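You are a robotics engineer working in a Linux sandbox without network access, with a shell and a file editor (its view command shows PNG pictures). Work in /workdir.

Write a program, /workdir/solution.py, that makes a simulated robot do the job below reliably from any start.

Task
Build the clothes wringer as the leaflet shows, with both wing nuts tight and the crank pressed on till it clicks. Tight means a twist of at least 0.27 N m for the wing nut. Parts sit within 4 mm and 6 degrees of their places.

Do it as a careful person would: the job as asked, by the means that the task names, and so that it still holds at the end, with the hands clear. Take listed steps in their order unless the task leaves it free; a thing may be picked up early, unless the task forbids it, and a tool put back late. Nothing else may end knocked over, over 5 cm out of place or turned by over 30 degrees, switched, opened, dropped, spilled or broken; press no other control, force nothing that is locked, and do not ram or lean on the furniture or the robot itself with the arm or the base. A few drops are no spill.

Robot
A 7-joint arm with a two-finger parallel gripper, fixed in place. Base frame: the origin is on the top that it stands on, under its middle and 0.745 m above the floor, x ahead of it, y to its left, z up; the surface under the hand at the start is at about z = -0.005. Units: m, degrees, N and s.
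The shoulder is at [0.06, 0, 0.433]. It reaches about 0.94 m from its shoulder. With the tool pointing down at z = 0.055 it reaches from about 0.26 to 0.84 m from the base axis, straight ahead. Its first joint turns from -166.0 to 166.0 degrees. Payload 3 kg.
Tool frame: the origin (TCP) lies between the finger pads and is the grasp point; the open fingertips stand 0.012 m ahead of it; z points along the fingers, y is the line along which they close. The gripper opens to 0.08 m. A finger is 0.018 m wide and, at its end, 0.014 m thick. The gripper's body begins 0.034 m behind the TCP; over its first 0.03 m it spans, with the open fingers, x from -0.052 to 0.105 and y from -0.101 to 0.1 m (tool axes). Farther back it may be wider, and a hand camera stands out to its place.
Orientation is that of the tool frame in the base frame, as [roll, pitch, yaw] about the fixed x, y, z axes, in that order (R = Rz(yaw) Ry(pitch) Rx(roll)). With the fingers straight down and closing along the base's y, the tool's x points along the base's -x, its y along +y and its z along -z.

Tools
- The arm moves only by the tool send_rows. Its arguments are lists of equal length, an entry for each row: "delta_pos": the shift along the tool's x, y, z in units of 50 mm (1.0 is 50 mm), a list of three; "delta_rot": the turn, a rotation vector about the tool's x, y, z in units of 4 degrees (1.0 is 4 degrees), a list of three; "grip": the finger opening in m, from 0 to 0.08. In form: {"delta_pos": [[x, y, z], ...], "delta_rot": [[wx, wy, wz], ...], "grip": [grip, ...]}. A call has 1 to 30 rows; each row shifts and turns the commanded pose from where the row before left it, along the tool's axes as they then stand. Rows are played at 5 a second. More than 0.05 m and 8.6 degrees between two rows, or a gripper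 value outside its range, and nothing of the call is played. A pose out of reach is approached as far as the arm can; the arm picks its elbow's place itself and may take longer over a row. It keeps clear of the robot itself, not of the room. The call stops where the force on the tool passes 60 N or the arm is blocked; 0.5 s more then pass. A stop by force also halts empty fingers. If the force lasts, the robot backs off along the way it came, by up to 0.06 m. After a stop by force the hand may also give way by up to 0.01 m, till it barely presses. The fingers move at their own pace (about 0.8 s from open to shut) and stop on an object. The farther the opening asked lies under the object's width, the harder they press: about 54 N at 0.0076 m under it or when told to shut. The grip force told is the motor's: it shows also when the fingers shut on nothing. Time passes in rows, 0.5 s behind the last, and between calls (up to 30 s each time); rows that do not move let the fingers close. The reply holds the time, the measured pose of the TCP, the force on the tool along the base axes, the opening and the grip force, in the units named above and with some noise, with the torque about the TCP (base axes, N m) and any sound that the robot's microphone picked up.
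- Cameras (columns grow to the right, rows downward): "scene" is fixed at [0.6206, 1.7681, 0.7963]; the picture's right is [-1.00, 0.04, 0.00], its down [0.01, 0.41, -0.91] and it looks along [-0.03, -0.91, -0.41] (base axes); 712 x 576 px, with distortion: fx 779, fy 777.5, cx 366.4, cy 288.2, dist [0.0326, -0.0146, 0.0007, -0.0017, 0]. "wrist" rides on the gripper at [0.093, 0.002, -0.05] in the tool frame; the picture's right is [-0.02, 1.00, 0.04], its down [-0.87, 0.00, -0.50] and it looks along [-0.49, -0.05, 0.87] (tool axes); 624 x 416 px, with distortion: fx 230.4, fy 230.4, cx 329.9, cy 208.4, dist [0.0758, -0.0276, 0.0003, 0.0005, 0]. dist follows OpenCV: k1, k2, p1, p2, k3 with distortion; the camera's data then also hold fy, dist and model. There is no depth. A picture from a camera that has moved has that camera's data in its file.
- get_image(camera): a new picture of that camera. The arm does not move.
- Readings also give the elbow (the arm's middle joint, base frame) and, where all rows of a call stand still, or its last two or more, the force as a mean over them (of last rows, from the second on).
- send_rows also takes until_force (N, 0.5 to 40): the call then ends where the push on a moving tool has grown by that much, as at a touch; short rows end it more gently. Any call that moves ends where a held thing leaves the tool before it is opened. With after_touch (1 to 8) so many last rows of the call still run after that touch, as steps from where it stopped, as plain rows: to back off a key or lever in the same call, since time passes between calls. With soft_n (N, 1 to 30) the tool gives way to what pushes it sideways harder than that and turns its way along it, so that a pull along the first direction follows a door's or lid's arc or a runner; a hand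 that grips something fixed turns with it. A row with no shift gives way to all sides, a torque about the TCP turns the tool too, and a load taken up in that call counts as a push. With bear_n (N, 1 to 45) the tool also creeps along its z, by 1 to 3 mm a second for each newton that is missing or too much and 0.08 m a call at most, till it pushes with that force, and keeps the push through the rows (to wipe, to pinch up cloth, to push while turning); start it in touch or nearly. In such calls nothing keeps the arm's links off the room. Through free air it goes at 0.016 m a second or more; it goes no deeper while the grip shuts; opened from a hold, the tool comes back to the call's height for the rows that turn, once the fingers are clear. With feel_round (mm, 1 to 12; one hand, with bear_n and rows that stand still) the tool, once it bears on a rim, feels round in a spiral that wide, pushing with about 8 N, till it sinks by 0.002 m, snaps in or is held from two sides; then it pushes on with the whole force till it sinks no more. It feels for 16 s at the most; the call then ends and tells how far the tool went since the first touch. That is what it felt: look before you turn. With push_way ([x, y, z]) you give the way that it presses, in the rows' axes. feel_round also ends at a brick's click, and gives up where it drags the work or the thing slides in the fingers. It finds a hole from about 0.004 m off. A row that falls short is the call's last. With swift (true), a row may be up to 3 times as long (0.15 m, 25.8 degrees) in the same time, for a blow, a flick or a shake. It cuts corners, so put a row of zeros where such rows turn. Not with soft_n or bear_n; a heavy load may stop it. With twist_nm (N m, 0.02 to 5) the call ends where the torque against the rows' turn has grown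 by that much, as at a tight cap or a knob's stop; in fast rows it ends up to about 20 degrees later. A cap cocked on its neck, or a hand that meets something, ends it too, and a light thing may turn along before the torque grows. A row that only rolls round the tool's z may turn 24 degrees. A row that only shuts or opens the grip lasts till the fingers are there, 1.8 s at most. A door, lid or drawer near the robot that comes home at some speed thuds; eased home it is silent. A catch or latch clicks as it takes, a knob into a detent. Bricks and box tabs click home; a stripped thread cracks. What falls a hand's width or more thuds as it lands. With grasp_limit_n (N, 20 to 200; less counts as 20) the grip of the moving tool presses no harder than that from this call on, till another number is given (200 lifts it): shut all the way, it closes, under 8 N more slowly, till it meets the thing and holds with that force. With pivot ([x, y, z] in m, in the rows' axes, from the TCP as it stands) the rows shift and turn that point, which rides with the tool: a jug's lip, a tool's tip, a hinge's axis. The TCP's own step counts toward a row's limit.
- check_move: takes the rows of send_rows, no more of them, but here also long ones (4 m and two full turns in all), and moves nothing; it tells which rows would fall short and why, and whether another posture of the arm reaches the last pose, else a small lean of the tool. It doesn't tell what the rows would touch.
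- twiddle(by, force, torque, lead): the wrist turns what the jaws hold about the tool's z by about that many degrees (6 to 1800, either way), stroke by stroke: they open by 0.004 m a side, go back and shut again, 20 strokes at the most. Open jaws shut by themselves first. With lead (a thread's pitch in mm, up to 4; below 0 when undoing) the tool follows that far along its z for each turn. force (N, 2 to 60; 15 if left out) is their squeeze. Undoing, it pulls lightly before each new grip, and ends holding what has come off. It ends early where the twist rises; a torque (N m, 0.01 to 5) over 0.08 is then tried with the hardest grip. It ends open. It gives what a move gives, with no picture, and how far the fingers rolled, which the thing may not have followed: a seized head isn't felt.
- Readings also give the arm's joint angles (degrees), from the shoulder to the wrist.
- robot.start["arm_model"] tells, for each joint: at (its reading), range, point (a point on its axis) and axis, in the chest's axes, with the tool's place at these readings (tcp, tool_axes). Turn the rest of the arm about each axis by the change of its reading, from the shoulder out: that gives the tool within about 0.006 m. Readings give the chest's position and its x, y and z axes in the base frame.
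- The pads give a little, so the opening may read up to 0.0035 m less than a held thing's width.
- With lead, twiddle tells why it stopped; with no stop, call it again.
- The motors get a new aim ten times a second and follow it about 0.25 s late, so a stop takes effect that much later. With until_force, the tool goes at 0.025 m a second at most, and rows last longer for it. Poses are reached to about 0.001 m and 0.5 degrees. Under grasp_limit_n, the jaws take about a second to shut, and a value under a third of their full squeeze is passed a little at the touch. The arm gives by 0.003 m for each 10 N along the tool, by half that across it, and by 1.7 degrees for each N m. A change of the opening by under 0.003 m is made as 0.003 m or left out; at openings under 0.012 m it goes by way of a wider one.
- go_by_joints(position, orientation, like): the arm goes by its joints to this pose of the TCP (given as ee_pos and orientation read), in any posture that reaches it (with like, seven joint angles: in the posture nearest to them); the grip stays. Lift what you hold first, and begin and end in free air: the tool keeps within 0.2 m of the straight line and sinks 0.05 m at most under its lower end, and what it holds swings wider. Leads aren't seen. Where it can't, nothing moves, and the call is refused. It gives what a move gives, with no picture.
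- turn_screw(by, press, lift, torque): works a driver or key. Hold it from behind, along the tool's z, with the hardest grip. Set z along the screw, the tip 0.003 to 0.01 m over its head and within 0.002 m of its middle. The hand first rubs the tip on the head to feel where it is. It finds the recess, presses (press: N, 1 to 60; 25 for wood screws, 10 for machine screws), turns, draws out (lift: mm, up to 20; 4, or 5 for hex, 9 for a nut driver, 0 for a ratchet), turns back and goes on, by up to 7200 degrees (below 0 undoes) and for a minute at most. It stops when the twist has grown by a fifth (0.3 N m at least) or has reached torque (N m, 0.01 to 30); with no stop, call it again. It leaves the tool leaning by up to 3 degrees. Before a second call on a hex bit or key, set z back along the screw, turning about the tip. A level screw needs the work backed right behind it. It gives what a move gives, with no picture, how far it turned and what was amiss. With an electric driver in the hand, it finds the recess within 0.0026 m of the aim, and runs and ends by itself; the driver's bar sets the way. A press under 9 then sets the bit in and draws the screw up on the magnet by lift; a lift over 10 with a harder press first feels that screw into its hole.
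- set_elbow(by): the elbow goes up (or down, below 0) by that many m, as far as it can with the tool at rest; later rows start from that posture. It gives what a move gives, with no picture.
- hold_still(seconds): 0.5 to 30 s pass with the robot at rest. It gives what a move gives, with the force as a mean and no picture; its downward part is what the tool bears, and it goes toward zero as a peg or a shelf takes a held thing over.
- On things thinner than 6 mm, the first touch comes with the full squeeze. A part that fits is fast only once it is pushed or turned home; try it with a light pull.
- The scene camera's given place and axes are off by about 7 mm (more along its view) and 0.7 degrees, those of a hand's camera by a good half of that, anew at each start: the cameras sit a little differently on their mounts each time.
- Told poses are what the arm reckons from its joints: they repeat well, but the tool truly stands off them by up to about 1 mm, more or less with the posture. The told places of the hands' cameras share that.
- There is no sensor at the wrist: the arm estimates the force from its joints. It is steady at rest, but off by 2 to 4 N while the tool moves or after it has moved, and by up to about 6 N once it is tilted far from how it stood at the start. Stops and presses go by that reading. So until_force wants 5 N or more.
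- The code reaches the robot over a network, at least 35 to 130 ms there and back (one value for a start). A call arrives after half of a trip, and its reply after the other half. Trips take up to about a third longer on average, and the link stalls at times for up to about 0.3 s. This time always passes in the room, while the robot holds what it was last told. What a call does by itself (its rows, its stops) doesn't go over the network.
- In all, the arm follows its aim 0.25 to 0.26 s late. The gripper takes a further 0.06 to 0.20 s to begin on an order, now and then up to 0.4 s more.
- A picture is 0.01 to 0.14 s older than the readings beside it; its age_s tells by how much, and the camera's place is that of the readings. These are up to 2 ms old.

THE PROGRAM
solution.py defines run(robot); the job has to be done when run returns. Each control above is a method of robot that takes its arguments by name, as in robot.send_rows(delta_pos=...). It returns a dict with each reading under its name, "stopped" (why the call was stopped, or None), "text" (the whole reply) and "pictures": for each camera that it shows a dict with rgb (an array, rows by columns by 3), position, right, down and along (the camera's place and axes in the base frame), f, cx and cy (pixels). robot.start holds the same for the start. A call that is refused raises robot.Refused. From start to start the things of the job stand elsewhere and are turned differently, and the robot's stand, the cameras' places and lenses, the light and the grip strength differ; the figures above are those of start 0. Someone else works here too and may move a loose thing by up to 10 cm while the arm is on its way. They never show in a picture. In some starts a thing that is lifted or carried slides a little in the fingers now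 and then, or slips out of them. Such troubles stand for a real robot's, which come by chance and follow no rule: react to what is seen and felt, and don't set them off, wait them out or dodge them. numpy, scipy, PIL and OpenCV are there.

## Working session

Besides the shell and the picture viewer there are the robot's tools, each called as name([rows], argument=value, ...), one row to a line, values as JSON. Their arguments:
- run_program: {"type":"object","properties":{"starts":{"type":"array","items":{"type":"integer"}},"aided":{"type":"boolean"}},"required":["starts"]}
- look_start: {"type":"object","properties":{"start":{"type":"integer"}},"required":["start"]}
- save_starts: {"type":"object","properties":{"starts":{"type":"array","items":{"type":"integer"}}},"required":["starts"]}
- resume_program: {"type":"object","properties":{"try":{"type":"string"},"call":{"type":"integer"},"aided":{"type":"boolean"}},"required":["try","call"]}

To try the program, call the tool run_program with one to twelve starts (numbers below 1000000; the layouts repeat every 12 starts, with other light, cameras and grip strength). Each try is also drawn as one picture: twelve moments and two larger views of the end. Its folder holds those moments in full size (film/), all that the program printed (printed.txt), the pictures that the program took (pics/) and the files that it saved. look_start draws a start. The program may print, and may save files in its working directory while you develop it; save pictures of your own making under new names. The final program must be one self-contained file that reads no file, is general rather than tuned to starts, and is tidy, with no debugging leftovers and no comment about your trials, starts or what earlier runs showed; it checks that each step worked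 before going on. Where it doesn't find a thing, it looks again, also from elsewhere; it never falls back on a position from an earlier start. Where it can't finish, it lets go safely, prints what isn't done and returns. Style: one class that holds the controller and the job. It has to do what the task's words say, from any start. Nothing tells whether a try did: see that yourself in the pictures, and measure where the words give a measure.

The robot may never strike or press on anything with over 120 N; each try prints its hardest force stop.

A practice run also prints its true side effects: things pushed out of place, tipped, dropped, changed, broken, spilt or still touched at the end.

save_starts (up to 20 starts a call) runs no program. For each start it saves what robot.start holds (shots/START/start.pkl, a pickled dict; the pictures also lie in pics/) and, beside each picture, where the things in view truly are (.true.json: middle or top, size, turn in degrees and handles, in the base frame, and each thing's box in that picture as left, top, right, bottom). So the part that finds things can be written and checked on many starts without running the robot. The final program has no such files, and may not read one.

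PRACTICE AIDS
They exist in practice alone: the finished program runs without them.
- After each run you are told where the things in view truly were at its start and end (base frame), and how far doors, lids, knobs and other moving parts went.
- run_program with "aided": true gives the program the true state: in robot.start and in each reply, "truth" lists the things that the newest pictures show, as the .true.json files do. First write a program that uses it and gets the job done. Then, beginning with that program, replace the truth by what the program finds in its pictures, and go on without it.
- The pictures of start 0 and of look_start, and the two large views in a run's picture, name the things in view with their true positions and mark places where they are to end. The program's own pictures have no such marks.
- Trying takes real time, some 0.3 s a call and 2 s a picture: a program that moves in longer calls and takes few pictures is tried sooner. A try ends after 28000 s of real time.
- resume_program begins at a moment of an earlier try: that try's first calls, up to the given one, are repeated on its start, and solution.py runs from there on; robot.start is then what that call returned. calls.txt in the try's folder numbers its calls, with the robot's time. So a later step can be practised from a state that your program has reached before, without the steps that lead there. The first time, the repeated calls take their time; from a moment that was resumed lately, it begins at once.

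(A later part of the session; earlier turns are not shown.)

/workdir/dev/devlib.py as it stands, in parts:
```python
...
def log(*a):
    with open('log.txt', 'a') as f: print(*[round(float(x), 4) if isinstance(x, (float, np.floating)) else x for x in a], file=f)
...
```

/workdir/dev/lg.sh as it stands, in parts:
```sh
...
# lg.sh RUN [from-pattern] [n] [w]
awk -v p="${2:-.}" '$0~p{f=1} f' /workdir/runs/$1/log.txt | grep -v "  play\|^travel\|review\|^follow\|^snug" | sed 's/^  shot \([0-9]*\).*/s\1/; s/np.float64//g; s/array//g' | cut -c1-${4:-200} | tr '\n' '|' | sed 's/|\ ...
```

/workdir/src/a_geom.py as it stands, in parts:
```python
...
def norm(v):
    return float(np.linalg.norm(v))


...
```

```bash
cd /workdir && grep "play\|CHECK\|SHORT" runs/056_start330/log.txt | sed 's/.* at \(\[[^]]*\]\).* q \(\[[^]]*\]\).*/\1 \2/' | awk '/CHECK 13/{f=1} f' | awk 'NR%5==0 || /CHECK|SHORT/' | cut -c1-120 | head -70
```

```text
== CHECK 13 call 405 real 1631 cpu 105 sim 824.7
[353.1  83.1  38.6] [80.0, 36.0, -5.0, 141.0, 18.0, 42.0, -2.0]
[352.6 106.8   4.8] [80.0, 41.0, -3.0, 142.0, 21.0, 36.0, -5.0]
[375.4 -15.3 124.5] [62.0, 18.0, 8.0, 154.0, -18.0, 8.0, -48.0]
[363.   54.3  41. ] [80.0, 32.0, -2.0, 148.0, 20.0, 21.0, -2.0]
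SHORT ["out of reach, approached as far as the arm can: row 7 (row 7: the arm would meet the robot's body; short by 0.00
SHORT ["out of reach, approached as far as the arm can: row 1 (row 1: the arm would meet the robot's body; short by 0.00
[381.  -14.1  87.5] [74.0, 25.0, 0.0, 151.0, -6.0, 4.0, -56.0]
[359.3 111.6  41.5] [66.0, 30.0, 9.0, 158.0, 1.0, 12.0, -167.0]
[359.  111.1  30.4] [66.0, 33.0, 8.0, 156.0, -1.0, 11.0, -166.0]
[257.7 -85.8  60.5] [43.0, 41.0, 10.0, 120.0, 8.0, 51.0, -187.0]
[281.6 -78.   51.7] [99.0, 42.0, -29.0, 132.0, 19.0, 29.0, -49.0]
[281.7 -77.6  40.5] [99.0, 44.0, -29.0, 131.0, 19.0, 28.0, -49.0]
[ -83.8 -185.1   42.3] [34.0, 58.0, -12.0, 86.0, 20.0, 50.0, -167.0]
[ -72.  -182.8   35.8] [40.0, 54.0, -14.0, 99.0, 21.0, 29.0, -168.0]
[ -72.4 -181.8   37.6] [40.0, 54.0, -13.0, 100.0, 19.0, 30.0, -167.0]
[  52.1 -234.6   69.2] [64.0, 52.0, -25.0, 102.0, 37.0, 34.0, -87.0]
[   8.3 -192.3   16.6] [77.0, 82.0, -45.0, 75.0, 10.0, 70.0, -57.0]
[  -3.1 -186.    39.2] [34.0, 61.0, -6.0, 79.0, 16.0, 68.0, -175.0]
[  -0.3 -184.1   52.2] [55.0, 51.0, -21.0, 108.0, 36.0, 29.0, -111.0]
[   0.6 -185.2   38.1] [54.0, 52.0, -20.0, 107.0, 36.0, 27.0, -114.0]
[-105.7   21.6  192.4] [43.0, 18.0, -30.0, 138.0, 19.0, 28.0, -149.0]
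[-105.    21.5  208.3] [45.0, 16.0, -33.0, 138.0, 17.0, 30.0, -148.0]
[-105.6   22.1  177.5] [74.0, 36.0, -59.0, 134.0, 54.0, 39.0, 8.0]
[-105.3   22.   176.6] [74.0, 37.0, -59.0, 134.0, 55.0, 39.0, 8.0]
[-105.1   22.2  176.2] [74.0, 36.0, -59.0, 134.0, 55.0, 39.0, 8.0]
[-105.7   21.9  174.8] [74.0, 37.0, -59.0, 134.0, 55.0, 39.0, 8.0]
[-105.2   22.   174. ] [74.0, 37.0, -59.0, 134.0, 55.0, 39.0, 8.0]
[-105.6   22.1  173.9] [73.0, 36.0, -58.0, 134.0, 54.0, 38.0, 8.0]
[-105.7   21.9  172.5] [74.0, 37.0, -58.0, 134.0, 55.0, 39.0, 8.0]
[-104.5   21.7  171.9] [73.0, 37.0, -58.0, 134.0, 55.0, 39.0, 8.0]
[-105.1   22.1  170.9] [73.0, 36.0, -57.0, 134.0, 55.0, 38.0, 8.0]
[-105.6   21.9  171.2] [72.0, 36.0, -57.0, 134.0, 54.0, 37.0, 8.0]
[-105.4   22.   171.2] [73.0, 36.0, -57.0, 134.0, 54.0, 38.0, 8.0]
[-105.1   21.1  171.7] [50.0, 23.0, -36.0, 137.0, 31.0, 27.0, -109.0]
[-105.1   20.9  171.7] [51.0, 24.0, -37.0, 136.0, 32.0, 28.0, -102.0]
[-105.2   21.   171.7] [52.0, 24.0, -38.0, 136.0, 33.0, 28.0, -96.0]
[-105.3   21.1  171.7] [55.0, 25.0, -40.0, 136.0, 36.0, 28.0, -90.0]
[-105.4   21.4  171.6] [56.0, 25.0, -41.0, 136.0, 36.0, 29.0, -84.0]
== CHECK 14 call 624 real 2443 cpu 128 sim 1253.0
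[ 165.2 -170.1   47.4] [67.0, 46.0, -18.0, 113.0, 20.0, 37.0, -112.0]
[ 166.1 -164.    45.8] [67.0, 46.0, -18.0, 114.0, 20.0, 37.0, -113.0]
[  0.3 -60.9 102.4] [59.0, 45.0, -29.0, 110.0, 7.0, 63.0, -120.0]
[  0.7 -68.4  96.9] [58.0, 47.0, -28.0, 108.0, 7.0, 63.0, -119.0]
== CHECK 15 call 649 real 2496 cpu 130 sim 1291.5
[ 321.3 -161.4   54.8] [95.0, 49.0, -30.0, 112.0, 35.0, 46.0, -23.0]
[ 322.  -161.9   41.5] [94.0, 51.0, -29.0, 111.0, 36.0, 45.0, -23.0]
[ 68.6 -54.8  92.8] [78.0, 40.0, -38.0, 130.0, 33.0, 38.0, -43.0]
== CHECK 16 call 667 real 2545 cpu 132 sim 1327.1
[319.6  -2.5  54.4] [103.0, 36.0, -27.0, 142.0, 40.0, 27.0, -32.0]
[320.1  -3.4  42.1] [102.0, 38.0, -25.0, 141.0, 42.0, 26.0, -33.0]
[-68.7 -53.9 118.5] [66.0, 45.0, -44.0, 119.0, 32.0, 46.0, -54.0]
== CHECK 17 call 687 real 2596 cpu 133 sim 1363.7
[ 424.1 -149.4   12.3] [86.0, 48.0, -8.0, 118.0, 20.0, 15.0, -124.0]
[ 280.7 -173.6   14.7] [61.0, 48.0, -2.0, 113.0, 32.0, 31.0, -150.0]
[ 338.2 -195.    39.4] [92.0, 74.0, -32.0, 68.0, 15.0, 90.0, -28.0]
[ 260.6 -191.3   69.8] [55.0, 60.0, 0.0, 78.0, 5.0, 85.0, -191.0]
[ 250.3 -188.4  108.5] [93.0, 46.0, -37.0, 113.0, 40.0, 49.0, -16.0]
[ 309.4 -182.4   16.6] [113.0, 65.0, -41.0, 112.0, 59.0, 31.0, 65.0]
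[170.1   0.4  68.6] [126.0, 61.0, -46.0, 142.0, -31.0, 30.0, -29.0]
[   0.6 -134.   211.5] [162.0, -55.0, -113.0, 128.0, -115.0, 101.0, -30.0]
SHORT ['out of reach, approached as far as the arm can: row 5 (row 5: joint 1, 2 at its end (1 is at the shoulder); shor
SHORT ['out of reach, approached as far as the arm can: row 11 (row 11: joint 1, 2 at its end (1 is at the shoulder); sh
SHORT ['out of reach, approached as far as the arm can: row 8 (row 8: joint 1, 2 at its end (1 is at the shoulder); shor
SHORT ['out of reach, approached as far as the arm can: row 2 (row 2: joint 1, 2 at its end (1 is at the shoulder); shor
[214.5 -72.1 126.7] [164.0, -99.0, -101.0, 137.0, -120.0, 126.0, -60.0]
SHORT ['out of reach, approached as far as the arm can: row 3 (row 3: joint 1, 2 at its end (1 is at the shoulder); shor
SHORT ['out of reach, approached as far as the arm can: row 5 (row 5: joint 1, 2 at its end (1 is at the shoulder); shor
SHORT ['out of reach, approached as far as the arm can: row 10 (row 10: joint 1, 2 at its end (1 is at the shoulder); sh
SHORT ['out of reach, approached as far as the arm can: row 8 (row 8: joint 1, 2 at its end (1 is at the shoulder); shor
```

```bash
cd /workdir && ls runs/056_start330/pics | sed -n '136,146p'; ls runs/056_start330/film runs/056_start330/states | head -40; sed -n 1,80p dev/devlib.py | cut -c1-200
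```

```text
301_wrist.png
303_wrist.json
303_wrist.png
311_wrist.json
311_wrist.png
317_wrist.json
317_wrist.png
321_wrist.json
321_wrist.png
323_wrist.json
323_wrist.png
runs/056_start330/film:
00_0s.png
01_40s.png
02_127s.png
03_183s.png
04_291s.png
05_405s.png
06_629s.png
07_881s.png
08_1084s.png
09_1269s.png
10_1580s.png
11_1792s.png

runs/056_start330/states:
0028.pkl
0049.pkl
0071.pkl
0092.pkl
0111.pkl
0133.pkl
0151.pkl
0186.pkl
0203.pkl
0222.pkl
0260.pkl
0278.pkl
0299.pkl
0405.pkl
0624.pkl
0649.pkl
0667.pkl
0687.pkl


import pickle, time, os, json, traceback, glob
np.set_printoptions(precision=1, suppress=True, linewidth=250)
_T0 = time.time()
_N = [0]
_LAST = [10**9, 0]
_TILES = []
_B = [None]
_INJECT = [0]
_RNG = [None]
_NM = {'drip pan': 'pan', 'top bar': 'bar', 'feed shelf': 'shelf', 'bearing fork': 'fork', 'pressure block': 'block', 'cloth guide': 'guide', 'coil spring': 'spring', 'steel washer': 'washer', 'wringe
def log(*a):
    with open('log.txt', 'a') as f: print(*[round(float(x), 4) if isinstance(x, (float, np.floating)) else x for x in a], file=f)
def keep_shot(picture, b):
    os.makedirs('shots', exist_ok=True); _N[0] += 1
    p = dict(picture); p['rgb'] = cv2.imencode('.png', p['rgb'])[1]
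    pickle.dump(dict(pic=p, tool=b.tool, opening=b.opening, q=b.joints, lens=b.lens, mount=b.mount, frame=b.frame, site=b.site, scale=b.scale, truth=b.robot.truth,
                     parts=[(q.kind.name, q.T, bool(q.seat)) for q in b.parts], held=b.held and b.held.kind.name, hold=b.hold), open(f'shots/{_N[0]:03d}.pkl', 'wb'))
    log('  shot', _N[0], 'call', b.robot.calls, 'real', round(time.time() - _T0), 'cpu', round(time.process_time()), 'sim', b.reply['time'])
    return _N[0]
def true_error(b, kind, T):
    """estimate minus truth, frame axes"""
    c = apply(T, kind.solid.middle)
    found = [(norm(c - t['centre']), t) for t in b.robot.truth or [] if _NM.get(t['name'], t['name']) == kind.name]
    if not found: return ''
    t = min(found, key=lambda f: f[0])[1]
    return f"TRUE{(c - t['centre']) @ b.frame[:3, :3] / MM} tilt {t.get('tilt')}"
def describe(b, q):
    def d(T): return f"l{angle(T[:3, 2], -EZ):.0f} h{(b.lean_and_heading(T)[1] - np.degrees(np.arctan2(b.frame[1, 0], b.frame[0, 0]))) % 360:.0f}"
    return f"moves {getattr(q, 'moves', 1)} cost {q.cost:.1f} at {apply(inverse(b.frame), q.T[:3, 3]) / MM} up {q.T[2, :3]} {d(q.T @ q.grasp.G)} > {d(q.goal.T @ q.grasp.H)} drop {q.goal.drop / MM:.0f}
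def show(b, views, kind, T, size=240):
    for v in views:
        c = apply(T, kind.solid.middle); uv = project(v, c); r = min(230, (kind.solid.radius * 1.1 + .014) * v.f / max(.02, (c - v.T[:3, 3]) @ v.T[:3, 2])); z = size / (2 * r)
        uv = np.clip(uv, 0, [624, 416]); M = np.array([[-z, 0, size / 2 + uv[0] * z], [0, -z, size / 2 + uv[1] * z]])
        im = (255 * (cv2.warpAffine(v.rgb, M, (size, size), flags=cv2.INTER_CUBIC) / 255.) ** .8).astype(np.uint8)
        for p in outline(kind.solid, T, v, [b.stand])[1] @ M[:, :2].T + M[:, 2]: cv2.circle(im, tuple((p * 16).astype(int)), 8, (255, 0, 255), -1, cv2.LINE_AA, 4)
        cv2.putText(im, f'{v.id}', (2, 12), 0, .45, (255, 255, 0), 1); os.makedirs('tiles', exist_ok=True); _TILES.append(0)
        cv2.imwrite(f'tiles/{len(_TILES):03d}_{v.id:03d}.png', im[..., ::-1])
WringerBuilder.where = lambda self: (apply(inverse(self.frame), self.tool[:3, 3]) / MM).round(1) if getattr(self, 'frame', None) is not None else self.tool[:3, 3]
class Counted:
    def __init__(self, robot): self.inner, self.calls, self.truth, self.start, self.Refused = robot, 0, None, robot.start, robot.Refused
    def __getattr__(self, name):
        def call(**k):
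            if self.calls - _LAST[0] > _LAST[1]: _LAST[0] = 10**9; raise RuntimeError('step cap')
            b = _B[0]; drop = False
            if _INJECT[0] and name == 'send_rows' and b and b.held and set(k) == {'delta_pos', 'delta_rot', 'grip'} and np.abs(k['delta_pos']).max() > 0.3:
                if not hasattr(b.held, 'fate'): b.held.fate = _RNG[0].uniform(0.04, 0.4) if _RNG[0].random() < _INJECT[0] else 1e9
                way = np.cumsum(np.linalg.norm(k['delta_pos'], axis=1) * 0.05)
                if way[-1] > b.held.fate:
                    n = int(np.argmax(way > b.held.fate)) + 1; drop = True; b.held.fate = 1e9
                    k = {a: list(v[:n]) for a, v in k.items()}; k['grip'][-1] = min(0.08, b.opening + 0.012)
                else: b.held.fate -= way[-1]
            self.calls += 1; r = getattr(self.inner, name)(**k)
            if drop:
                self.calls += 1; r = dict(self.inner.send_rows(delta_pos=[[0, 0, 0]] * 4, delta_rot=[[0, 0, 0]] * 4, grip=k['grip'][-1:] * 2 + [0, 0])); r['stopped'] = 'left the tool'
                log('INJECT', (apply(inverse(b.frame), r['ee_pos']) / MM).astype(int).tolist())
            if r.get('truth'): self.truth = r['truth']['things'] if isinstance(r['truth'], dict) else r['truth']
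            extra = [l for l in r['text'].split('\n') if 'sound' in l.lower() or 'hear' in l.lower()]
            if extra: log('SOUND', self.calls, extra)
            return r
        return call
def checkpoint(b, label):
    _B[0] = b; _RNG[0] = _RNG[0] or np.random.default_rng(int(abs(b.site[0, 3]) * 1e6))
    os.makedirs('states', exist_ok=True); r, b.robot = b.robot, None; _LAST[:] = r.calls, 330 if label in (12, 13) and not _INJECT[0] else 200
    keep = {k: b.__dict__.pop(k) for k in ('survey',) if k in b.__dict__}
    pickle.dump((b.__dict__, r.calls, label), open(f'states/{r.calls:04d}.pkl', 'wb')); b.robot = r; b.__dict__.update(keep)
    log('== CHECK', label, 'call', r.calls, 'real', round(time.time() - _T0), 'cpu', round(time.process_time()), 'sim', b.reply['time'])
def restore(robot):
    """The builder, fresh or as it was at the resumed moment."""
    robot = Counted(robot)
    if robot.start.get('time', 1) == 0: return WringerBuilder(robot), None
    state, robot.calls, label = pickle.load(open(open('/workdir/dev/resume.txt').read().strip(), 'rb'))
    b = WringerBuilder.__new__(WringerBuilder); b.__dict__.update(state); b.robot = robot; F = b.frame; b.set_scene(b.site); b.frame = F; b.fixed[2] = b.stand = (b.stand[0], F)
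    for p in b.parts + b.steps: p.kind = b.kinds[p.kind.name]
    for p in b.parts: p.felt = p.confirmed = False
    b.body = solid([b.palm.pieces[0] / MM], step=50); b.doubted = []
    if norm(b.tool[:3, 3] - robot.start['ee_pos']) > .005: b.note(robot.hold_still(seconds=.5)); b.aim = b.tool; b.grip = min(b.opening, .08)
    log('resumed', label, robot.calls, robot.start.get('ee_pos'), b.tool[:3, 3].tolist())
    return b, label
```

```bash
cd /workdir && cat > dev/t_im.py <<'E'
import pickle,sys,cv2,numpy as np
run=sys.argv[1]; ims=[]
for n in sys.argv[2:]:
    s=pickle.load(open(f'/workdir/runs/{run}/shots/{int(n):03d}.pkl','rb'))
    im=cv2.imdecode(s['pic']['rgb'],1)[::-1,::-1,::-1].copy(); cv2.putText(im,n,(5,20),0,.7,(0,255,255),2); ims.append(im)
while len(ims)%2: ims.append(0*ims[0])
cv2.imwrite('/tmp/v.png',np.vstack([np.hstack(ims[i:i+2]) for i in range(0,len(ims),2)]))
E
python dev/t_im.py 056_start330 137 138 139 140; grep -h "^hold crank" -B3 runs/051_start306/log.txt runs/049_start210/log.txt | cut -c1-200 | tail -12; grep -h "left .* of 19" -B5 runs/051_start306/log.txt | tail -12 | cut -c1-220
```

```text
  shot 143 call 752 real 2591 cpu 128 sim 1474.7
hold crank 0.5 [ 0.2 -0.  -0.1] [-0.2 -0.1 -0.4] [0.34, 0.36] TRUE[-0.9 -0.4  0.9] tilt 90 TRUE[-0.9 -0.2  1. ] tilt 90
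--
travel [ 263.2 -192.5   65.3] [110, 110] False
  play 30  at [ 262.6 -191.8   65.3] err [ 0.  -0.9  0.1] 0.15 [1.2, 3.2, -0.8] open 0.016 q [45.0, 62.0, 14.0, 78.0, -6.0, 85.0, -185.0] 
  shot 146 call 767 real 2625 cpu 130 sim 1505.7
hold crank 0.5 [-0.2 -0.4 -0.3] [ 0.4  0.  -0.1] [0.5, 0.54] TRUE[-0.4 -0.8 -0. ] tilt 12 TRUE[-0.3 -0.7  0.2] tilt 12
--
  play 6  at [171.2   0.7  67.4] err [ 0.4 -1.1  0.4] 0.48 [0.4, -2.2, -1.2] open 0.02 q [124.0, 59.0, -45.0, 142.0, -36.0, 32.0, -25.0] 
  play 3 {'until_force': 10} at [172.8  -0.7  62.3] err [0.2 0.  0.6] 0.21 [1.9, -1.5, -0.1] open 0.02 q [123.0, 60.0, -44.0, 141.0, -36.0, 32.0, -25.0] 
  shot 149 call 784 real 2672 cpu 130 sim 1544.3
hold crank 0.6 [ 0.3  0.2 -0.4] [-0.1  0.8  0.1] [0.31, 0.36] TRUE[ 0.  -0.1  0.1] tilt 91 TRUE[ 0.  -0.   0.1] tilt 91
  play 12 {'until_force': 10} at [-68.7 -55.8 130.5] err [0.1 1.  0.8] 0.09 [-2.2, 0.7, 4.2] open 0.0202 q [59.0, 39.0, -36.0, 120.0, 20.0, 44.0, -47.0] 
  play 3  at [-69.  -55.3 122.2] err [0.5 0.8 0.2] 0.16 [-1.8, 0.9, 2.7] open 0.0202 q [58.0, 40.0, -36.0, 119.0, 21.0, 43.0, -47.0] 
  play 2  at [-68.9 -55.4 119.2] err [0.9 0.8 0.6] 0.15 [-1.3, 0.6, 2.6] open 0.0202 q [58.0, 40.0, -35.0, 119.0, 21.0, 43.0, -47.0] 
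  play 11 {'until_force': 7} at [-68.2 -55.4  96.4] err [0.7 1.1 1.8] 0.14 [-1.5, 0.1, 3.7] open 0.0199 q [56.0, 43.0, -33.0, 118.0, 22.0, 41.0, -48.0] stopped in row 11: the force on the tool changed by as much as was a
left 0.2 of 19.5 [0. 0. 0.] TRUE[ 0.2 -0.4  0.2] tilt 0
--
hold crank 0.4 [ 0.  -0.1 -0.3] [ 0.   0.3 -0.3] [0.36, 0.34] TRUE[-0.7 -0.8 -0.6] tilt 91 TRUE[-0.5 -0.7 -0.7] tilt 91
  play 3  at [164.7   0.6  60.8] err [-0.3  0.2  0.1] 0.34 [-3.1, -0.2, 6.1] open 0.0199 q [126.0, 63.0, -46.0, 142.0, -30.0, 29.0, -30.0] 
  play 2  at [161.3  -0.2  60.9] err [-0.5  0.5  0.2] 0.16 [-2.4, 1.1, 6.4] open 0.0199 q [126.0, 64.0, -46.0, 142.0, -30.0, 28.0, -30.0] 
SOUND 707 ['heard: snap']
  play 11 {'until_force': 7} at [139.1  -0.3  61.1] err [-1.7  1.7  0.5] 0.23 [-4.8, 2.0, 6.4] open 0.0199 q [124.0, 65.0, -48.0, 143.0, -31.0, 25.0, -30.0] 
left 0.6 of 19.5 [0. 0. 0.] TRUE[-0.6 -0.2 -0.4] tilt 90
```

View /tmp/v.png

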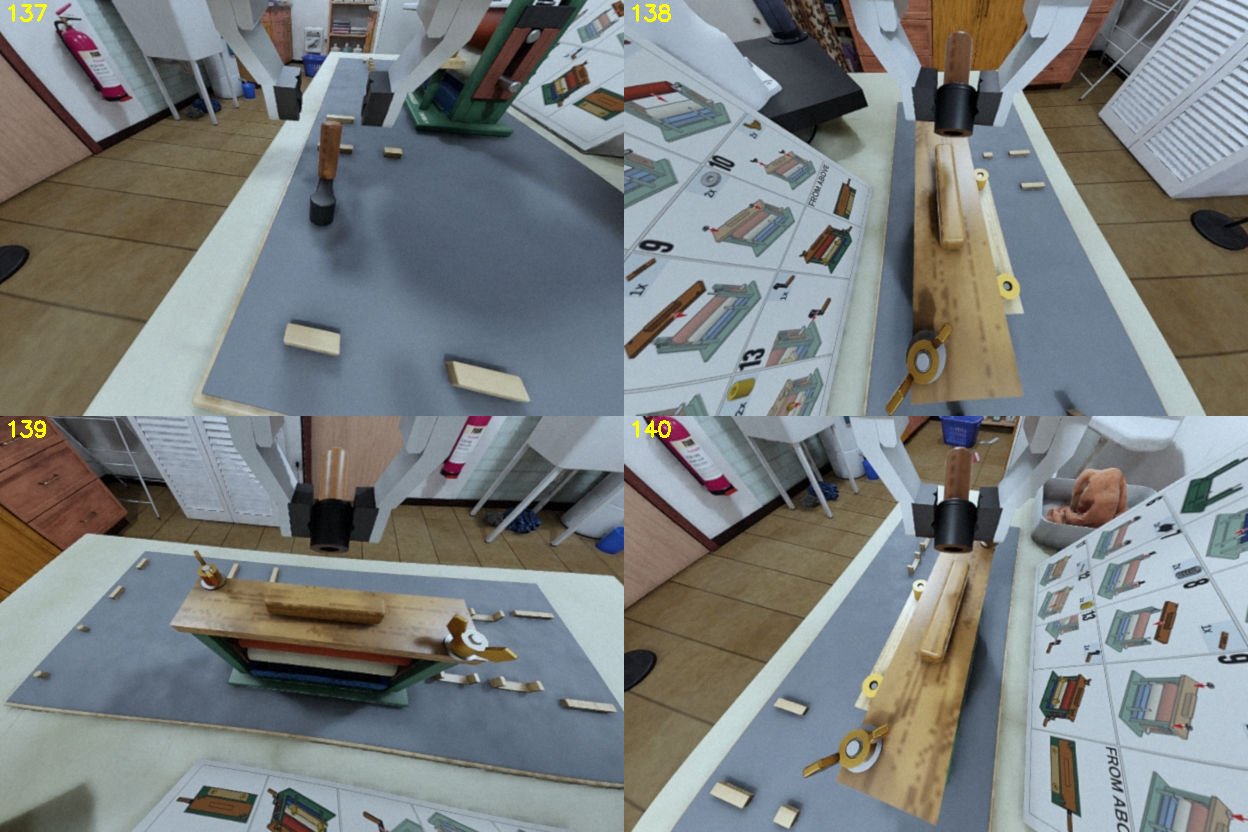

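```bash
cd /workdir && cat dev/L.py | head -40; grep -h "^plan crank" runs/051_start306/log.txt runs/049_start210/log.txt runs/051_start150/log.txt runs/052_start150/log.txt| grep "moves 1"; sed -n 1,128p src/b_shapes.py
```

```text
import sys,pickle,glob,json,time,os
sys.path.insert(0,'/workdir/dev')
from mont import mont, Image
for _f in sorted(glob.glob('/workdir/src/*.py')): exec(compile(open(_f).read(),_f,'exec')) if not os.path.basename(_f)[0] in 'efghijk' else None
exec(compile(''.join(open(_f).read() for _f in sorted(glob.glob('/workdir/src/[e-k]_*.py'))),'cls','exec'))
np.set_printoptions(precision=2,suppress=True,linewidth=220)
def log(*a): print(*a)
def shot(run,n):
    d=pickle.load(open(f'/workdir/runs/{run}/shots/{n:03d}.pkl','rb')); p=d['pic']; p['rgb']=cv2.imdecode(p['rgb'],1)
    v=make_view(p); v.tool=v.told@inverse(d['mount']); v.T=v.told@d['lens']; v.opening=d['opening']; v.mount=d['mount']; v.id=n; v.q=d['q']; v.lens=d['lens']
    return v
def shots(run): return [shot(run,i+1) for i in range(len(glob.glob(f'/workdir/runs/{run}/shots/*.pkl')))]
def truth(k):
    return json.load(open(glob.glob(f'/workdir/shots/{k}/pics/*scene.true.json')[0]))
def overlay(v,items,zoom=1,centre=None,rad=None,size=300,colour=(255,0,255),gamma=.8,occl=True):
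    if centre is None:
        h,w=v.rgb.shape[:2]; M=np.array([[-zoom,0,(w-1)*zoom],[0,-zoom,(h-1)*zoom]],float); sz=(int(w*zoom),int(h*zoom))
    else:
        uv=project(v,centre); r=rad*v.f/max(.02,(centre-v.T[:3,3])@v.T[:3,2]); z=size/(2*r); M=np.array([[-z,0,size/2+uv[0]*z],[0,-z,size/2+uv[1]*z]]); sz=(size,size)
    im=cv2.warpAffine(v.rgb,M,sz,flags=cv2.INTER_CUBIC); im=(255*(im/255.)**gamma).astype(np.uint8)
    for i,(s,T) in enumerate(items):
        _,px,n=outline(s,T,v,[o for j,o in enumerate(items) if j!=i] if occl else ())
        for p,q in zip(px@M[:,:2].T+M[:,2],n):
            t=np.array([-q[1],q[0]])*1.0; cv2.line(im,tuple(((p-t)*16).astype(int)),tuple(((p+t)*16).astype(int)),colour,1,cv2.LINE_AA,4)
    return Image.fromarray(im)
def load7(k):
    V=shots(f'007_start{k}'); F,sc,lens=pickle.load(open('/workdir/dev/cal007.pkl','rb'))[k]
    for v in V: v.T=v.told@lens; v.lens=lens
    return V,F,sc
K7=[0,1,3,4,5,6,7,8,9,10,11]

def ortho(V,F,z,x0=-560,x1=560,y0=-300,y1=260,res=1.25,ticks=True):
    X,Y=np.meshgrid(np.arange(x0,x1,res),np.arange(y1,y0,-res)); P=apply(F,np.stack([X,Y,np.full_like(X,z)],-1)*MM); A=[]
    for v in V:
        px=project(v,P); a=sample(v.rgb,px).astype(np.float32); d=P-v.T[:3,3]; a[~in_sight(v,px)|(np.linalg.norm(d,axis=-1)>-2*d[...,2])]=np.nan; A.append(a)
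    A=np.sort(np.array(A),0); n=(~np.isnan(A)).sum(0); im=np.nan_to_num(np.take_along_axis(A,(np.maximum(n-1,0)//2)[None],0)[0]).astype(np.uint8).copy()
    if ticks:
      for x in range(-500,600,100):
        for y in range(-300,500,100): cv2.drawMarker(im,(int((x-x0)/res),int((y1-y)/res)),(255,0,0),0,6)
    return Image.fromarray(im)
plan crank moves 1 cost 9.5 at [ 311.6 -183.     1.5] up [-0.2  0.   1. ] l12 h183 > l66 h0 drop 0 w20 G[-1.2  0.  15. ] 
plan crank moves 1 cost 9.5 at [ 311.9 -183.2    1.5] up [-0.2  0.   1. ] l12 h183 > l66 h360 drop 0 w20 G[-1.2  0.  15.1] 
plan crank moves 1 cost 9.6 at [ 311.5 -183.     1.5] up [-0.2  0.   1. ] l12 h183 > l66 h360 drop 0 w20 G[-1.2  0.  15. ] 
plan crank moves 1 cost 9.6 at [ 311.5 -183.     1.5] up [-0.2  0.   1. ] l12 h183 > l66 h360 drop 0 w20 G[-1.2  0.  15. ] 


# ---------------------------------------------------------------- the kit (mm, at the nominal size)
# The frame's axes: x runs to the crank end, y to the back, z up from the board that it stands on.

SIDES = (1, -1)
POST_X, POST_TOP, SILL_TOP = 103.15, 139.3, 41.0
STUD_Y, STUD_TOP = 21.0, 167.2
PIN_X, PIN_Y, PIN_FOOT, PIN_TOP = 66.9, -52.35, 64.45, 91.9
ROLLER_RADIUS, SHAFT_RADIUS, DRIVE_END = 19.15, 4.7, 137.5
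BAR_THICK = 11.4
BOARD_TOP, BOARD_X, BOARD_Y = -0.5, (-411.2, 411.2), (-220.0, 96.0)
TABLE_TOP, BATTEN_TOP = -10.0, 7.4
SHELF_REST = (152.5, -176.6, BATTEN_TOP)


def frame_shape():
    pieces = [box(-125.6, 125.6, -71.3, 42.7, 3, 10.2)]
    for s in SIDES:
        pieces += [box(s * 95.95, s * 110.3, t * 14.65, t * 27.2, 10.2, POST_TOP) for t in SIDES]
        pieces += [box(s * 95.95, s * 110.3, -14.65, 14.65, 10.2, SILL_TOP),
                   rod(3.7, POST_TOP, STUD_TOP, s * POST_X, -s * STUD_Y, 12),
                   rod(6.1, 10.2, PIN_FOOT, s * PIN_X, PIN_Y, 12), rod(3.5, PIN_FOOT, PIN_TOP, s * PIN_X, PIN_Y, 12)]
    return pieces, []


def rests_shape():
    """The battens, chocks and pegs on the kit's board."""
    spots = [(-357.7, 9.7, 28.4, 4.9), (-357.7, -133.1, 28.4, 4.9), (109.6, -176.6, 4.7, 20.7),
             (195.5, -176.6, 4.7, 20.7), (193.6, -109.8, 5.5, 9.4), (381.9, -95.7, 3.7, 13.3),
             (381.9, -171.7, 3.7, 13.3)]
    chocks = [box(x + a, x + b, y - 6, y + 6, BOARD_TOP, top) for x in (-198.5, -270.1) for y in (-4.8, -119.6)
              for a, b, top in ((-26, -21.9, 17.8), (-21.9, 21.9, 3), (21.9, 26, 17.8))]
    return (chocks + [box(x - a, x + a, y - b, y + b, BOARD_TOP, BATTEN_TOP) for x, y, a, b in spots]
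            + [rod(3.7, BOARD_TOP, 10.5, 381.9, y, 12) for y in (54, -19.4)]), []


def pan_shape():
    walls = [box(-91.3, 91.3, s * 24.3, s * 26.8, 0, 20.8) for s in SIDES]
    ends = [box(s * 88.8, s * 91.3, -24.3, 24.3, 0, 20.8) for s in SIDES]
    return walls + ends + [box(-88.8, 88.8, -24.3, 24.3, 0, 2.9)], []


def flanges(height):
    return [box(t * 8.37, t * 11.8, s * 13.65, s * 19.8, 0, height) for s in SIDES for t in SIDES]


def fork_shape():
    prongs = [box(-11.8, 11.8, s * 5.42, s * 13.65, 0, 60.3) for s in SIDES]
    return prongs + flanges(60.3) + [box(-11.8, 11.8, -5.42, 5.42, 0, 12)], []


def roller_shape(end):
    return [rod(ROLLER_RADIUS, -88.2, 88.2, sides=28), rod(SHAFT_RADIUS, 88.2, end, sides=12),
            rod(SHAFT_RADIUS, -118.2, -88.2, sides=12)], []


def block_shape():
    return [box(-11.8, 11.8, -13.65, 13.65, 0, 14.3), rod(3.6, 14.3, 23, sides=12)] + flanges(14.3), []


def tube_shape(radius, bore, height):
    return [rod(radius, 0, height)], [(circle(bore, height, sides=16), EZ), (circle(bore, 0, sides=16), -EZ)]


def bar_shape():
    holes = [(circle(4.0, z, s * POST_X, -s * STUD_Y, 12), n) for s in SIDES for z, n in ((BAR_THICK, EZ), (0, -EZ))]
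    handle = np.vstack([box(-46.5, 46.5, -8.1, 8.1, BAR_THICK, 26.5), box(-44.5, 44.5, -6.1, 6.1, 28.4, 28.5)])
    return [box(-120.5, 120.5, -27.6, 27.6, 0, BAR_THICK), handle], holes


def nut_shape():
    wing = [(6.86, 2.54), (16.82, 8.75), (18.87, 19.9), (11.72, 20.66), (6.86, 12.05)]
    hub, holes = tube_shape(7.46, 4.1, 12.54)
    return hub + [np.array([[s * x, y, z] for x, z in wing for y in (-1.45, 1.45)]) for s in SIDES], holes


def shelf_shape():
    holes = [(circle(4.2, z, s * PIN_X, 0, 12), n) for s in SIDES for z, n in ((8.4, EZ), (0, -EZ))]
    return [box(-87.9, 87.9, -17.15, 17.15, 0, 8.4)], holes


def crank_shape():
    return ([rod(9.7, 0, 18.9), box(6, 44, -6.1, 6.1, 8.6, 18.9), rod(8.37, 18.9, 63.8, 37)],
            [(circle(5, 0, sides=12), -EZ)])


def finger_shape():
    """A shut finger in tool axes: the tip with its pad, the slanted shank and the root."""
    return [box(-8.7, 8.7, 0, 14.5, -6, 12), box(-10.5, 10.5, 12, 26.4, -36, -23),
            np.vstack([box(-8.7, 8.7, 8, 15.5, -6.1, -6), box(-10.5, 10.5, 19, 26.4, -23, -22.9)])], []


def palm_shape(camera_place):
    """The rest of the hand in tool axes: body, the box on its back, the camera with its stalk, and the flange."""
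    body = np.vstack([box(-17, 17, -97, 97, -35, -34), box(-20.5, 20.5, -103, 101, -44, -40),
                      box(-26, 26, -103, 101, -108, -100)])
    camera = np.vstack([apply(shift(place) @ turn(EY, -34), box(-13, 13, -14, 14, -23, 1))
                        for place in ([88, 0, -50], camera_place / MM)])
    stalk = np.vstack([box(28, 29, -5, 5, -102, -90), box(90, 91, -5, 5, -72, -60)])
    return [body, box(-52, -26, -16, 16, -84, -46), camera, stalk, rod(46, -250, -98, sides=10),
            box(-36, 36, -100, 100, -148, -106)], []


def wrist_shape():
    """The wrist joint and the end of the forearm, which runs along z."""
    return [np.vstack([circle(radius, z, sides=8) for radius, z in ((66, -130), (66, 28), (34, 64))])], []


def robot_shape(margin):
    """The robot's plinth, with a margin round it, and its trunk, in the base frame."""
    plinth = np.vstack([rod(30 + margin, -20, 135, s * 152, t * 152, 12) for s in SIDES for t in SIDES])
    return [plinth, rod(115, 107, 520, 30, 0, 10)], []


def backdrop_shape():
    """The room that the leaflet and the laundry tub take behind the board, in the frame's axes."""
    leaflet = np.vstack([box(-350, 175, 112, 400, -20, -10), box(-350, 175, 260, 400, 269, 270)])
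    return [leaflet, box(-750, -330, 105, 400, -20, 110)], []


def pad_marks(opening):
    """Points and directions along the sharp edges of the black finger pads, in tool axes."""
    lines = np.array([[(-8.3, 1.5, -6.0), (-8.3, 7, -6.0)], [(-7, 8.35, -6.0), (7, 8.35, -6.0)],
                      [(8.3, 9.66, -4), (8.3, 9.66, 6)], [(6.7, 2, 10.67), (6.7, 8.5, 10.67)],
                      [(-8.3, 0.07, -5), (-8.3, 0.07, 1)]]) * MM + EY * opening / 2
    lines = np.vstack([lines, lines * [1, -1, 1]])
    return np.vstack([np.linspace(a, b, 8) for a, b in lines]), np.repeat(unit(lines[:, 1] - lines[:, 0]), 8, 0)
```

```bash
cd /workdir && for s in 323 325 332; do grep -A8 "took shelf" runs/056_start$s/log.txt | head -8 | cut -c1-250; echo; done; grep -l "DROPPED shelf" runs/*/log.txt | wc -l;  grep -h -B1 "DROPPED shelf" runs/0[2-5]*/log.txt | grep play | cut -c1-60
```

```text
took shelf width 34.9 33.3 [ 0.2 -0.1 -0.1] 46.5
  play 6  at [ 156.9 -170.5   45.8] err [0.5 0.4 0.2] 0.29 [-1.3, -0.7, -0.4] open 0.0333 q [29.0, 58.0, 19.0, 88.0, -24.0, 52.0, -80.0] 
travel [  0.2 -58.4 116.5] [110, 156] False
  play 10  at [  0.1 -81.2 149.4] err [ 0.3  0.3 -0.3] 0.31 [0.8, 0.5, -1.4] open 0.0333 q [20.0, 50.0, 16.0, 84.0, -25.0, 81.0, -100.0] 
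  play 13 {'until_force': 10} at [  0.1 -74.6 140.3] err [ 9.6 13.6 23.5] 0.46 [1.3, 1.3, 0.6] open 0.0 q [20.0, 50.0, 16.0, 86.0, -25.0, 80.0, -100.0] stopped in row 4: the held thing left the tool; the commanded pose is now the measured one
DROPPED shelf 0.0 0.0333
travel [  0.1 -74.8 199.6] [159, 206] False
  play 20  at [  0.1 -74.6 200.2] err [-0.1 -0.2  0.6] 0.13 [2.3, -0.8, -2.5] open 0.08 q [-11.0, 34.0, 40.0, 117.0, -33.0, 41.0, -185.0] 

took shelf width 34.2 32.6 [-0.5 -0.2  0.3] 58.7
  play 6  at [ 161.4 -176.6   45.5] err [ 0.2  0.4 -0.5] 0.25 [0.2, -0.5, -1.6] open 0.0326 q [17.0, 53.0, 8.0, 96.0, -9.0, 46.0, -83.0] 
travel [ -0.5 -57.6 115. ] [110, 151] False
  play 11  at [ -1.2 -77.3 142.3] err [ 0.5 -0.4 -1.7] 0.34 [-0.1, 2.0, -1.1] open 0.0326 q [9.0, 46.0, 3.0, 90.0, -19.0, 74.0, -110.0] 
  play 12 {'until_force': 10} at [ -0.3 -58.8 116.7] err [1.1 0.7 0.4] 0.46 [1.0, 1.4, 0.0] open 0.0 q [8.0, 47.0, 2.0, 94.0, -20.0, 70.0, -109.0] stopped in row 11: the held thing left the tool; the commanded pose is now the measured one
DROPPED shelf 0.0 0.0326
travel [ -0.3 -58.8 199.5] [157, 207] False
  play 20  at [  0.1 -58.7 199.2] err [-0.3  0.2 -0.3] 0.38 [-0.1, 0.3, -1.7] open 0.0799 q [-22.0, 27.0, 27.0, 122.0, -21.0, 35.0, -202.0] 

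took shelf width 34.7 33.1 [ 0.6 -0.2  0.5] 59.3
  play 6  at [ 139.2 -188.9   45.3] err [-0.7  0.3 -0.4] 0.39 [0.6, 1.7, -0.7] open 0.0331 q [33.0, 55.0, -1.0, 92.0, -1.0, 47.0, -96.0] 
travel [  0.5 -58.5 116.5] [110, 149] False
  play 10  at [  84.4 -144.4  120.6] err [ -2.6 106.9 -24.8] 12.12 [-0.5, 0.6, -2.2] open 0.0 q [30.0, 44.0, -4.0, 98.0, -2.0, 59.0, -101.0] stopped in row 5: the held thing left the tool; the commanded pose is now the measured one
DROPPED shelf 0.0 0.0331
travel [  84.5 -144.5  199.3] [124, 203] False
  play 18  at [  84.8 -144.5  199.8] err [-0.2  0.3  0.5] 0.41 [-1.9, 1.4, -0.3] open 0.0798 q [9.0, 27.0, 16.0, 119.0, -12.0, 35.0, -186.0] 
  shot 119 call 659 real 2726 cpu 134 sim 1336.8

17
  play 10  at [  58.2 -113.   126.7] err [ 45.1  51.6 -16.7]
  play 11  at [ 115.7 -163.2  113.5] err [-76.4 157.9 -27.4]
  play 6  at [ 159.1 -174.1   46.7] err [0.1 0.1 0.1] 0.22 [
  play 3  at [-20.4 -61.5 113.7] err [-0.2  0.4 -0.4] 0.3 [0
  play 11  at [  82.2 -133.5  123.3] err [-21.   99.  -15.6]
  play 13 {'until_force': 10} at [  0.1 -74.6 140.3] err [ 9
  play 12 {'until_force': 10} at [ -0.3 -58.8 116.7] err [1.
  play 10  at [  84.4 -144.4  120.6] err [ -2.6 106.9 -24.8]
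```

```bash
cd /workdir && cat > dev/t_seen.py <<'E'
import re,glob,sys,numpy as np,collections
D=collections.defaultdict(list)
for f in glob.glob('/workdir/runs/0[45]*/log.txt'):
    for l in open(f):
        m=re.match(r'seen (\D+) (\d) \[([^\]]*)\] \[([^\]]*)\].*merit (\S+) seat TRUE\[([^\]]*)\]',l)
        if m:
            sc=eval('['+m[3]+']'); e=np.array(m[6].split(),float)
            D[m[1],m[2]].append((max(sc),float(m[5]),np.linalg.norm(e),np.linalg.norm(np.array(m[4].split(),float)),f[14:26]))
for k,v in sorted(D.items()):
    lim=45 if k[0]=='crank' else 12 if 'drive' in k[0] else 4.5
    g=sorted(x[0] for x in v if x[2]<lim); b=sorted([(x[0],x[1],round(x[2]),round(x[3],1),x[4]) for x in v if x[2]>=lim and x[2]<150],reverse=True)
    print(k,len(g),'good',g[:4],np.median(g) if g else '','bad',b[:4])
E
python dev/t_seen.py 2>&1 | sed 's/np.float64//g' | cut -c1-260; grep -n "^SEEN\|^FREE_AIR\|^LET_GO\|^TIGHT" src/*
```

```text
('bar', '1') 68 good [0.49, 0.5, 0.5, 0.5] 0.57 bad []
('block', '1') 139 good [0.36, 0.37, 0.37, 0.37] 0.49 bad []
('crank', '1') 62 good [0.3, 0.37, 0.38, 0.38] 0.42 bad []
('crank', '3') 1 good [0.51] 0.51 bad []
('drive roller', '1') 71 good [0.44, 0.44, 0.45, 0.45] 0.49 bad [(0.26, 0.16, 35, (1.8), '044_start66/')]
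('drive roller', '3') 0 good []  bad [(0.2, 0.14, 35, (39.3), '044_start66/')]
('fork', '1') 144 good [0.4, 0.4, 0.42, 0.43] 0.59 bad []
('guide', '1') 126 good [0.0, 0.0, 0.33, 0.35] 0.555 bad [(0.61, 0.47, 8, (2.0), '056_start323'), (0.37, 0.22, 9, (4.0), '056_start323'), (0.14, 0.04, 19, (1.6), '044_start62/')]
('guide', '3') 3 good [0.61, 0.61, 0.65] 0.61 bad [(0.34, 0.17, 9, (3.1), '056_start323'), (0.11, 0.03, 19, (1.3), '044_start62/')]
('pan', '1') 72 good [0.55, 0.58, 0.59, 0.59] 0.65 bad []
('pan', '3') 1 good [0.62] 0.62 bad []
('shelf', '1') 64 good [0.62, 0.66, 0.66, 0.66] 0.72 bad [(0.42, 0.3, 44, (1.9), '056_start323'), (0.31, 0.21, 44, (1.0), '043_start52/'), (0.24, 0.17, 54, (2.2), '056_start325')]
('shelf', '3') 0 good []  bad [(0.26, 0.18, 54, (20.9), '056_start325'), (0.19, 0.13, 44, (1.0), '043_start52/')]
('spring', '1') 138 good [0.48, 0.49, 0.51, 0.51] 0.56 bad []
('top roller', '1') 70 good [0.47, 0.47, 0.47, 0.48] 0.51 bad []
('washer', '1') 137 good [0.49, 0.49, 0.5, 0.5] 0.57 bad []
src/a_geom.py:15:LET_GO = 5 * MM  # how much wider than a part the fingers open to let it go
src/a_geom.py:16:FREE_AIR = 14 * MM  # the room that the hand keeps when it moves quickly
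src/a_geom.py:17:SEEN = 0.27  # the share of its edges that the pictures must bear out for a part to count as there
src/a_geom.py:18:TIGHT = 0.52  # the twist that a wing nut gets (N m), well over the 0.27 asked for
```

```bash
cd /workdir && python dev/t_im.py 056_start323 128 129 130 132 && cp /tmp/v.png /tmp/v1.png && python dev/t_im.py 056_start325 145 148 149 150
```

```text
(no output)
```

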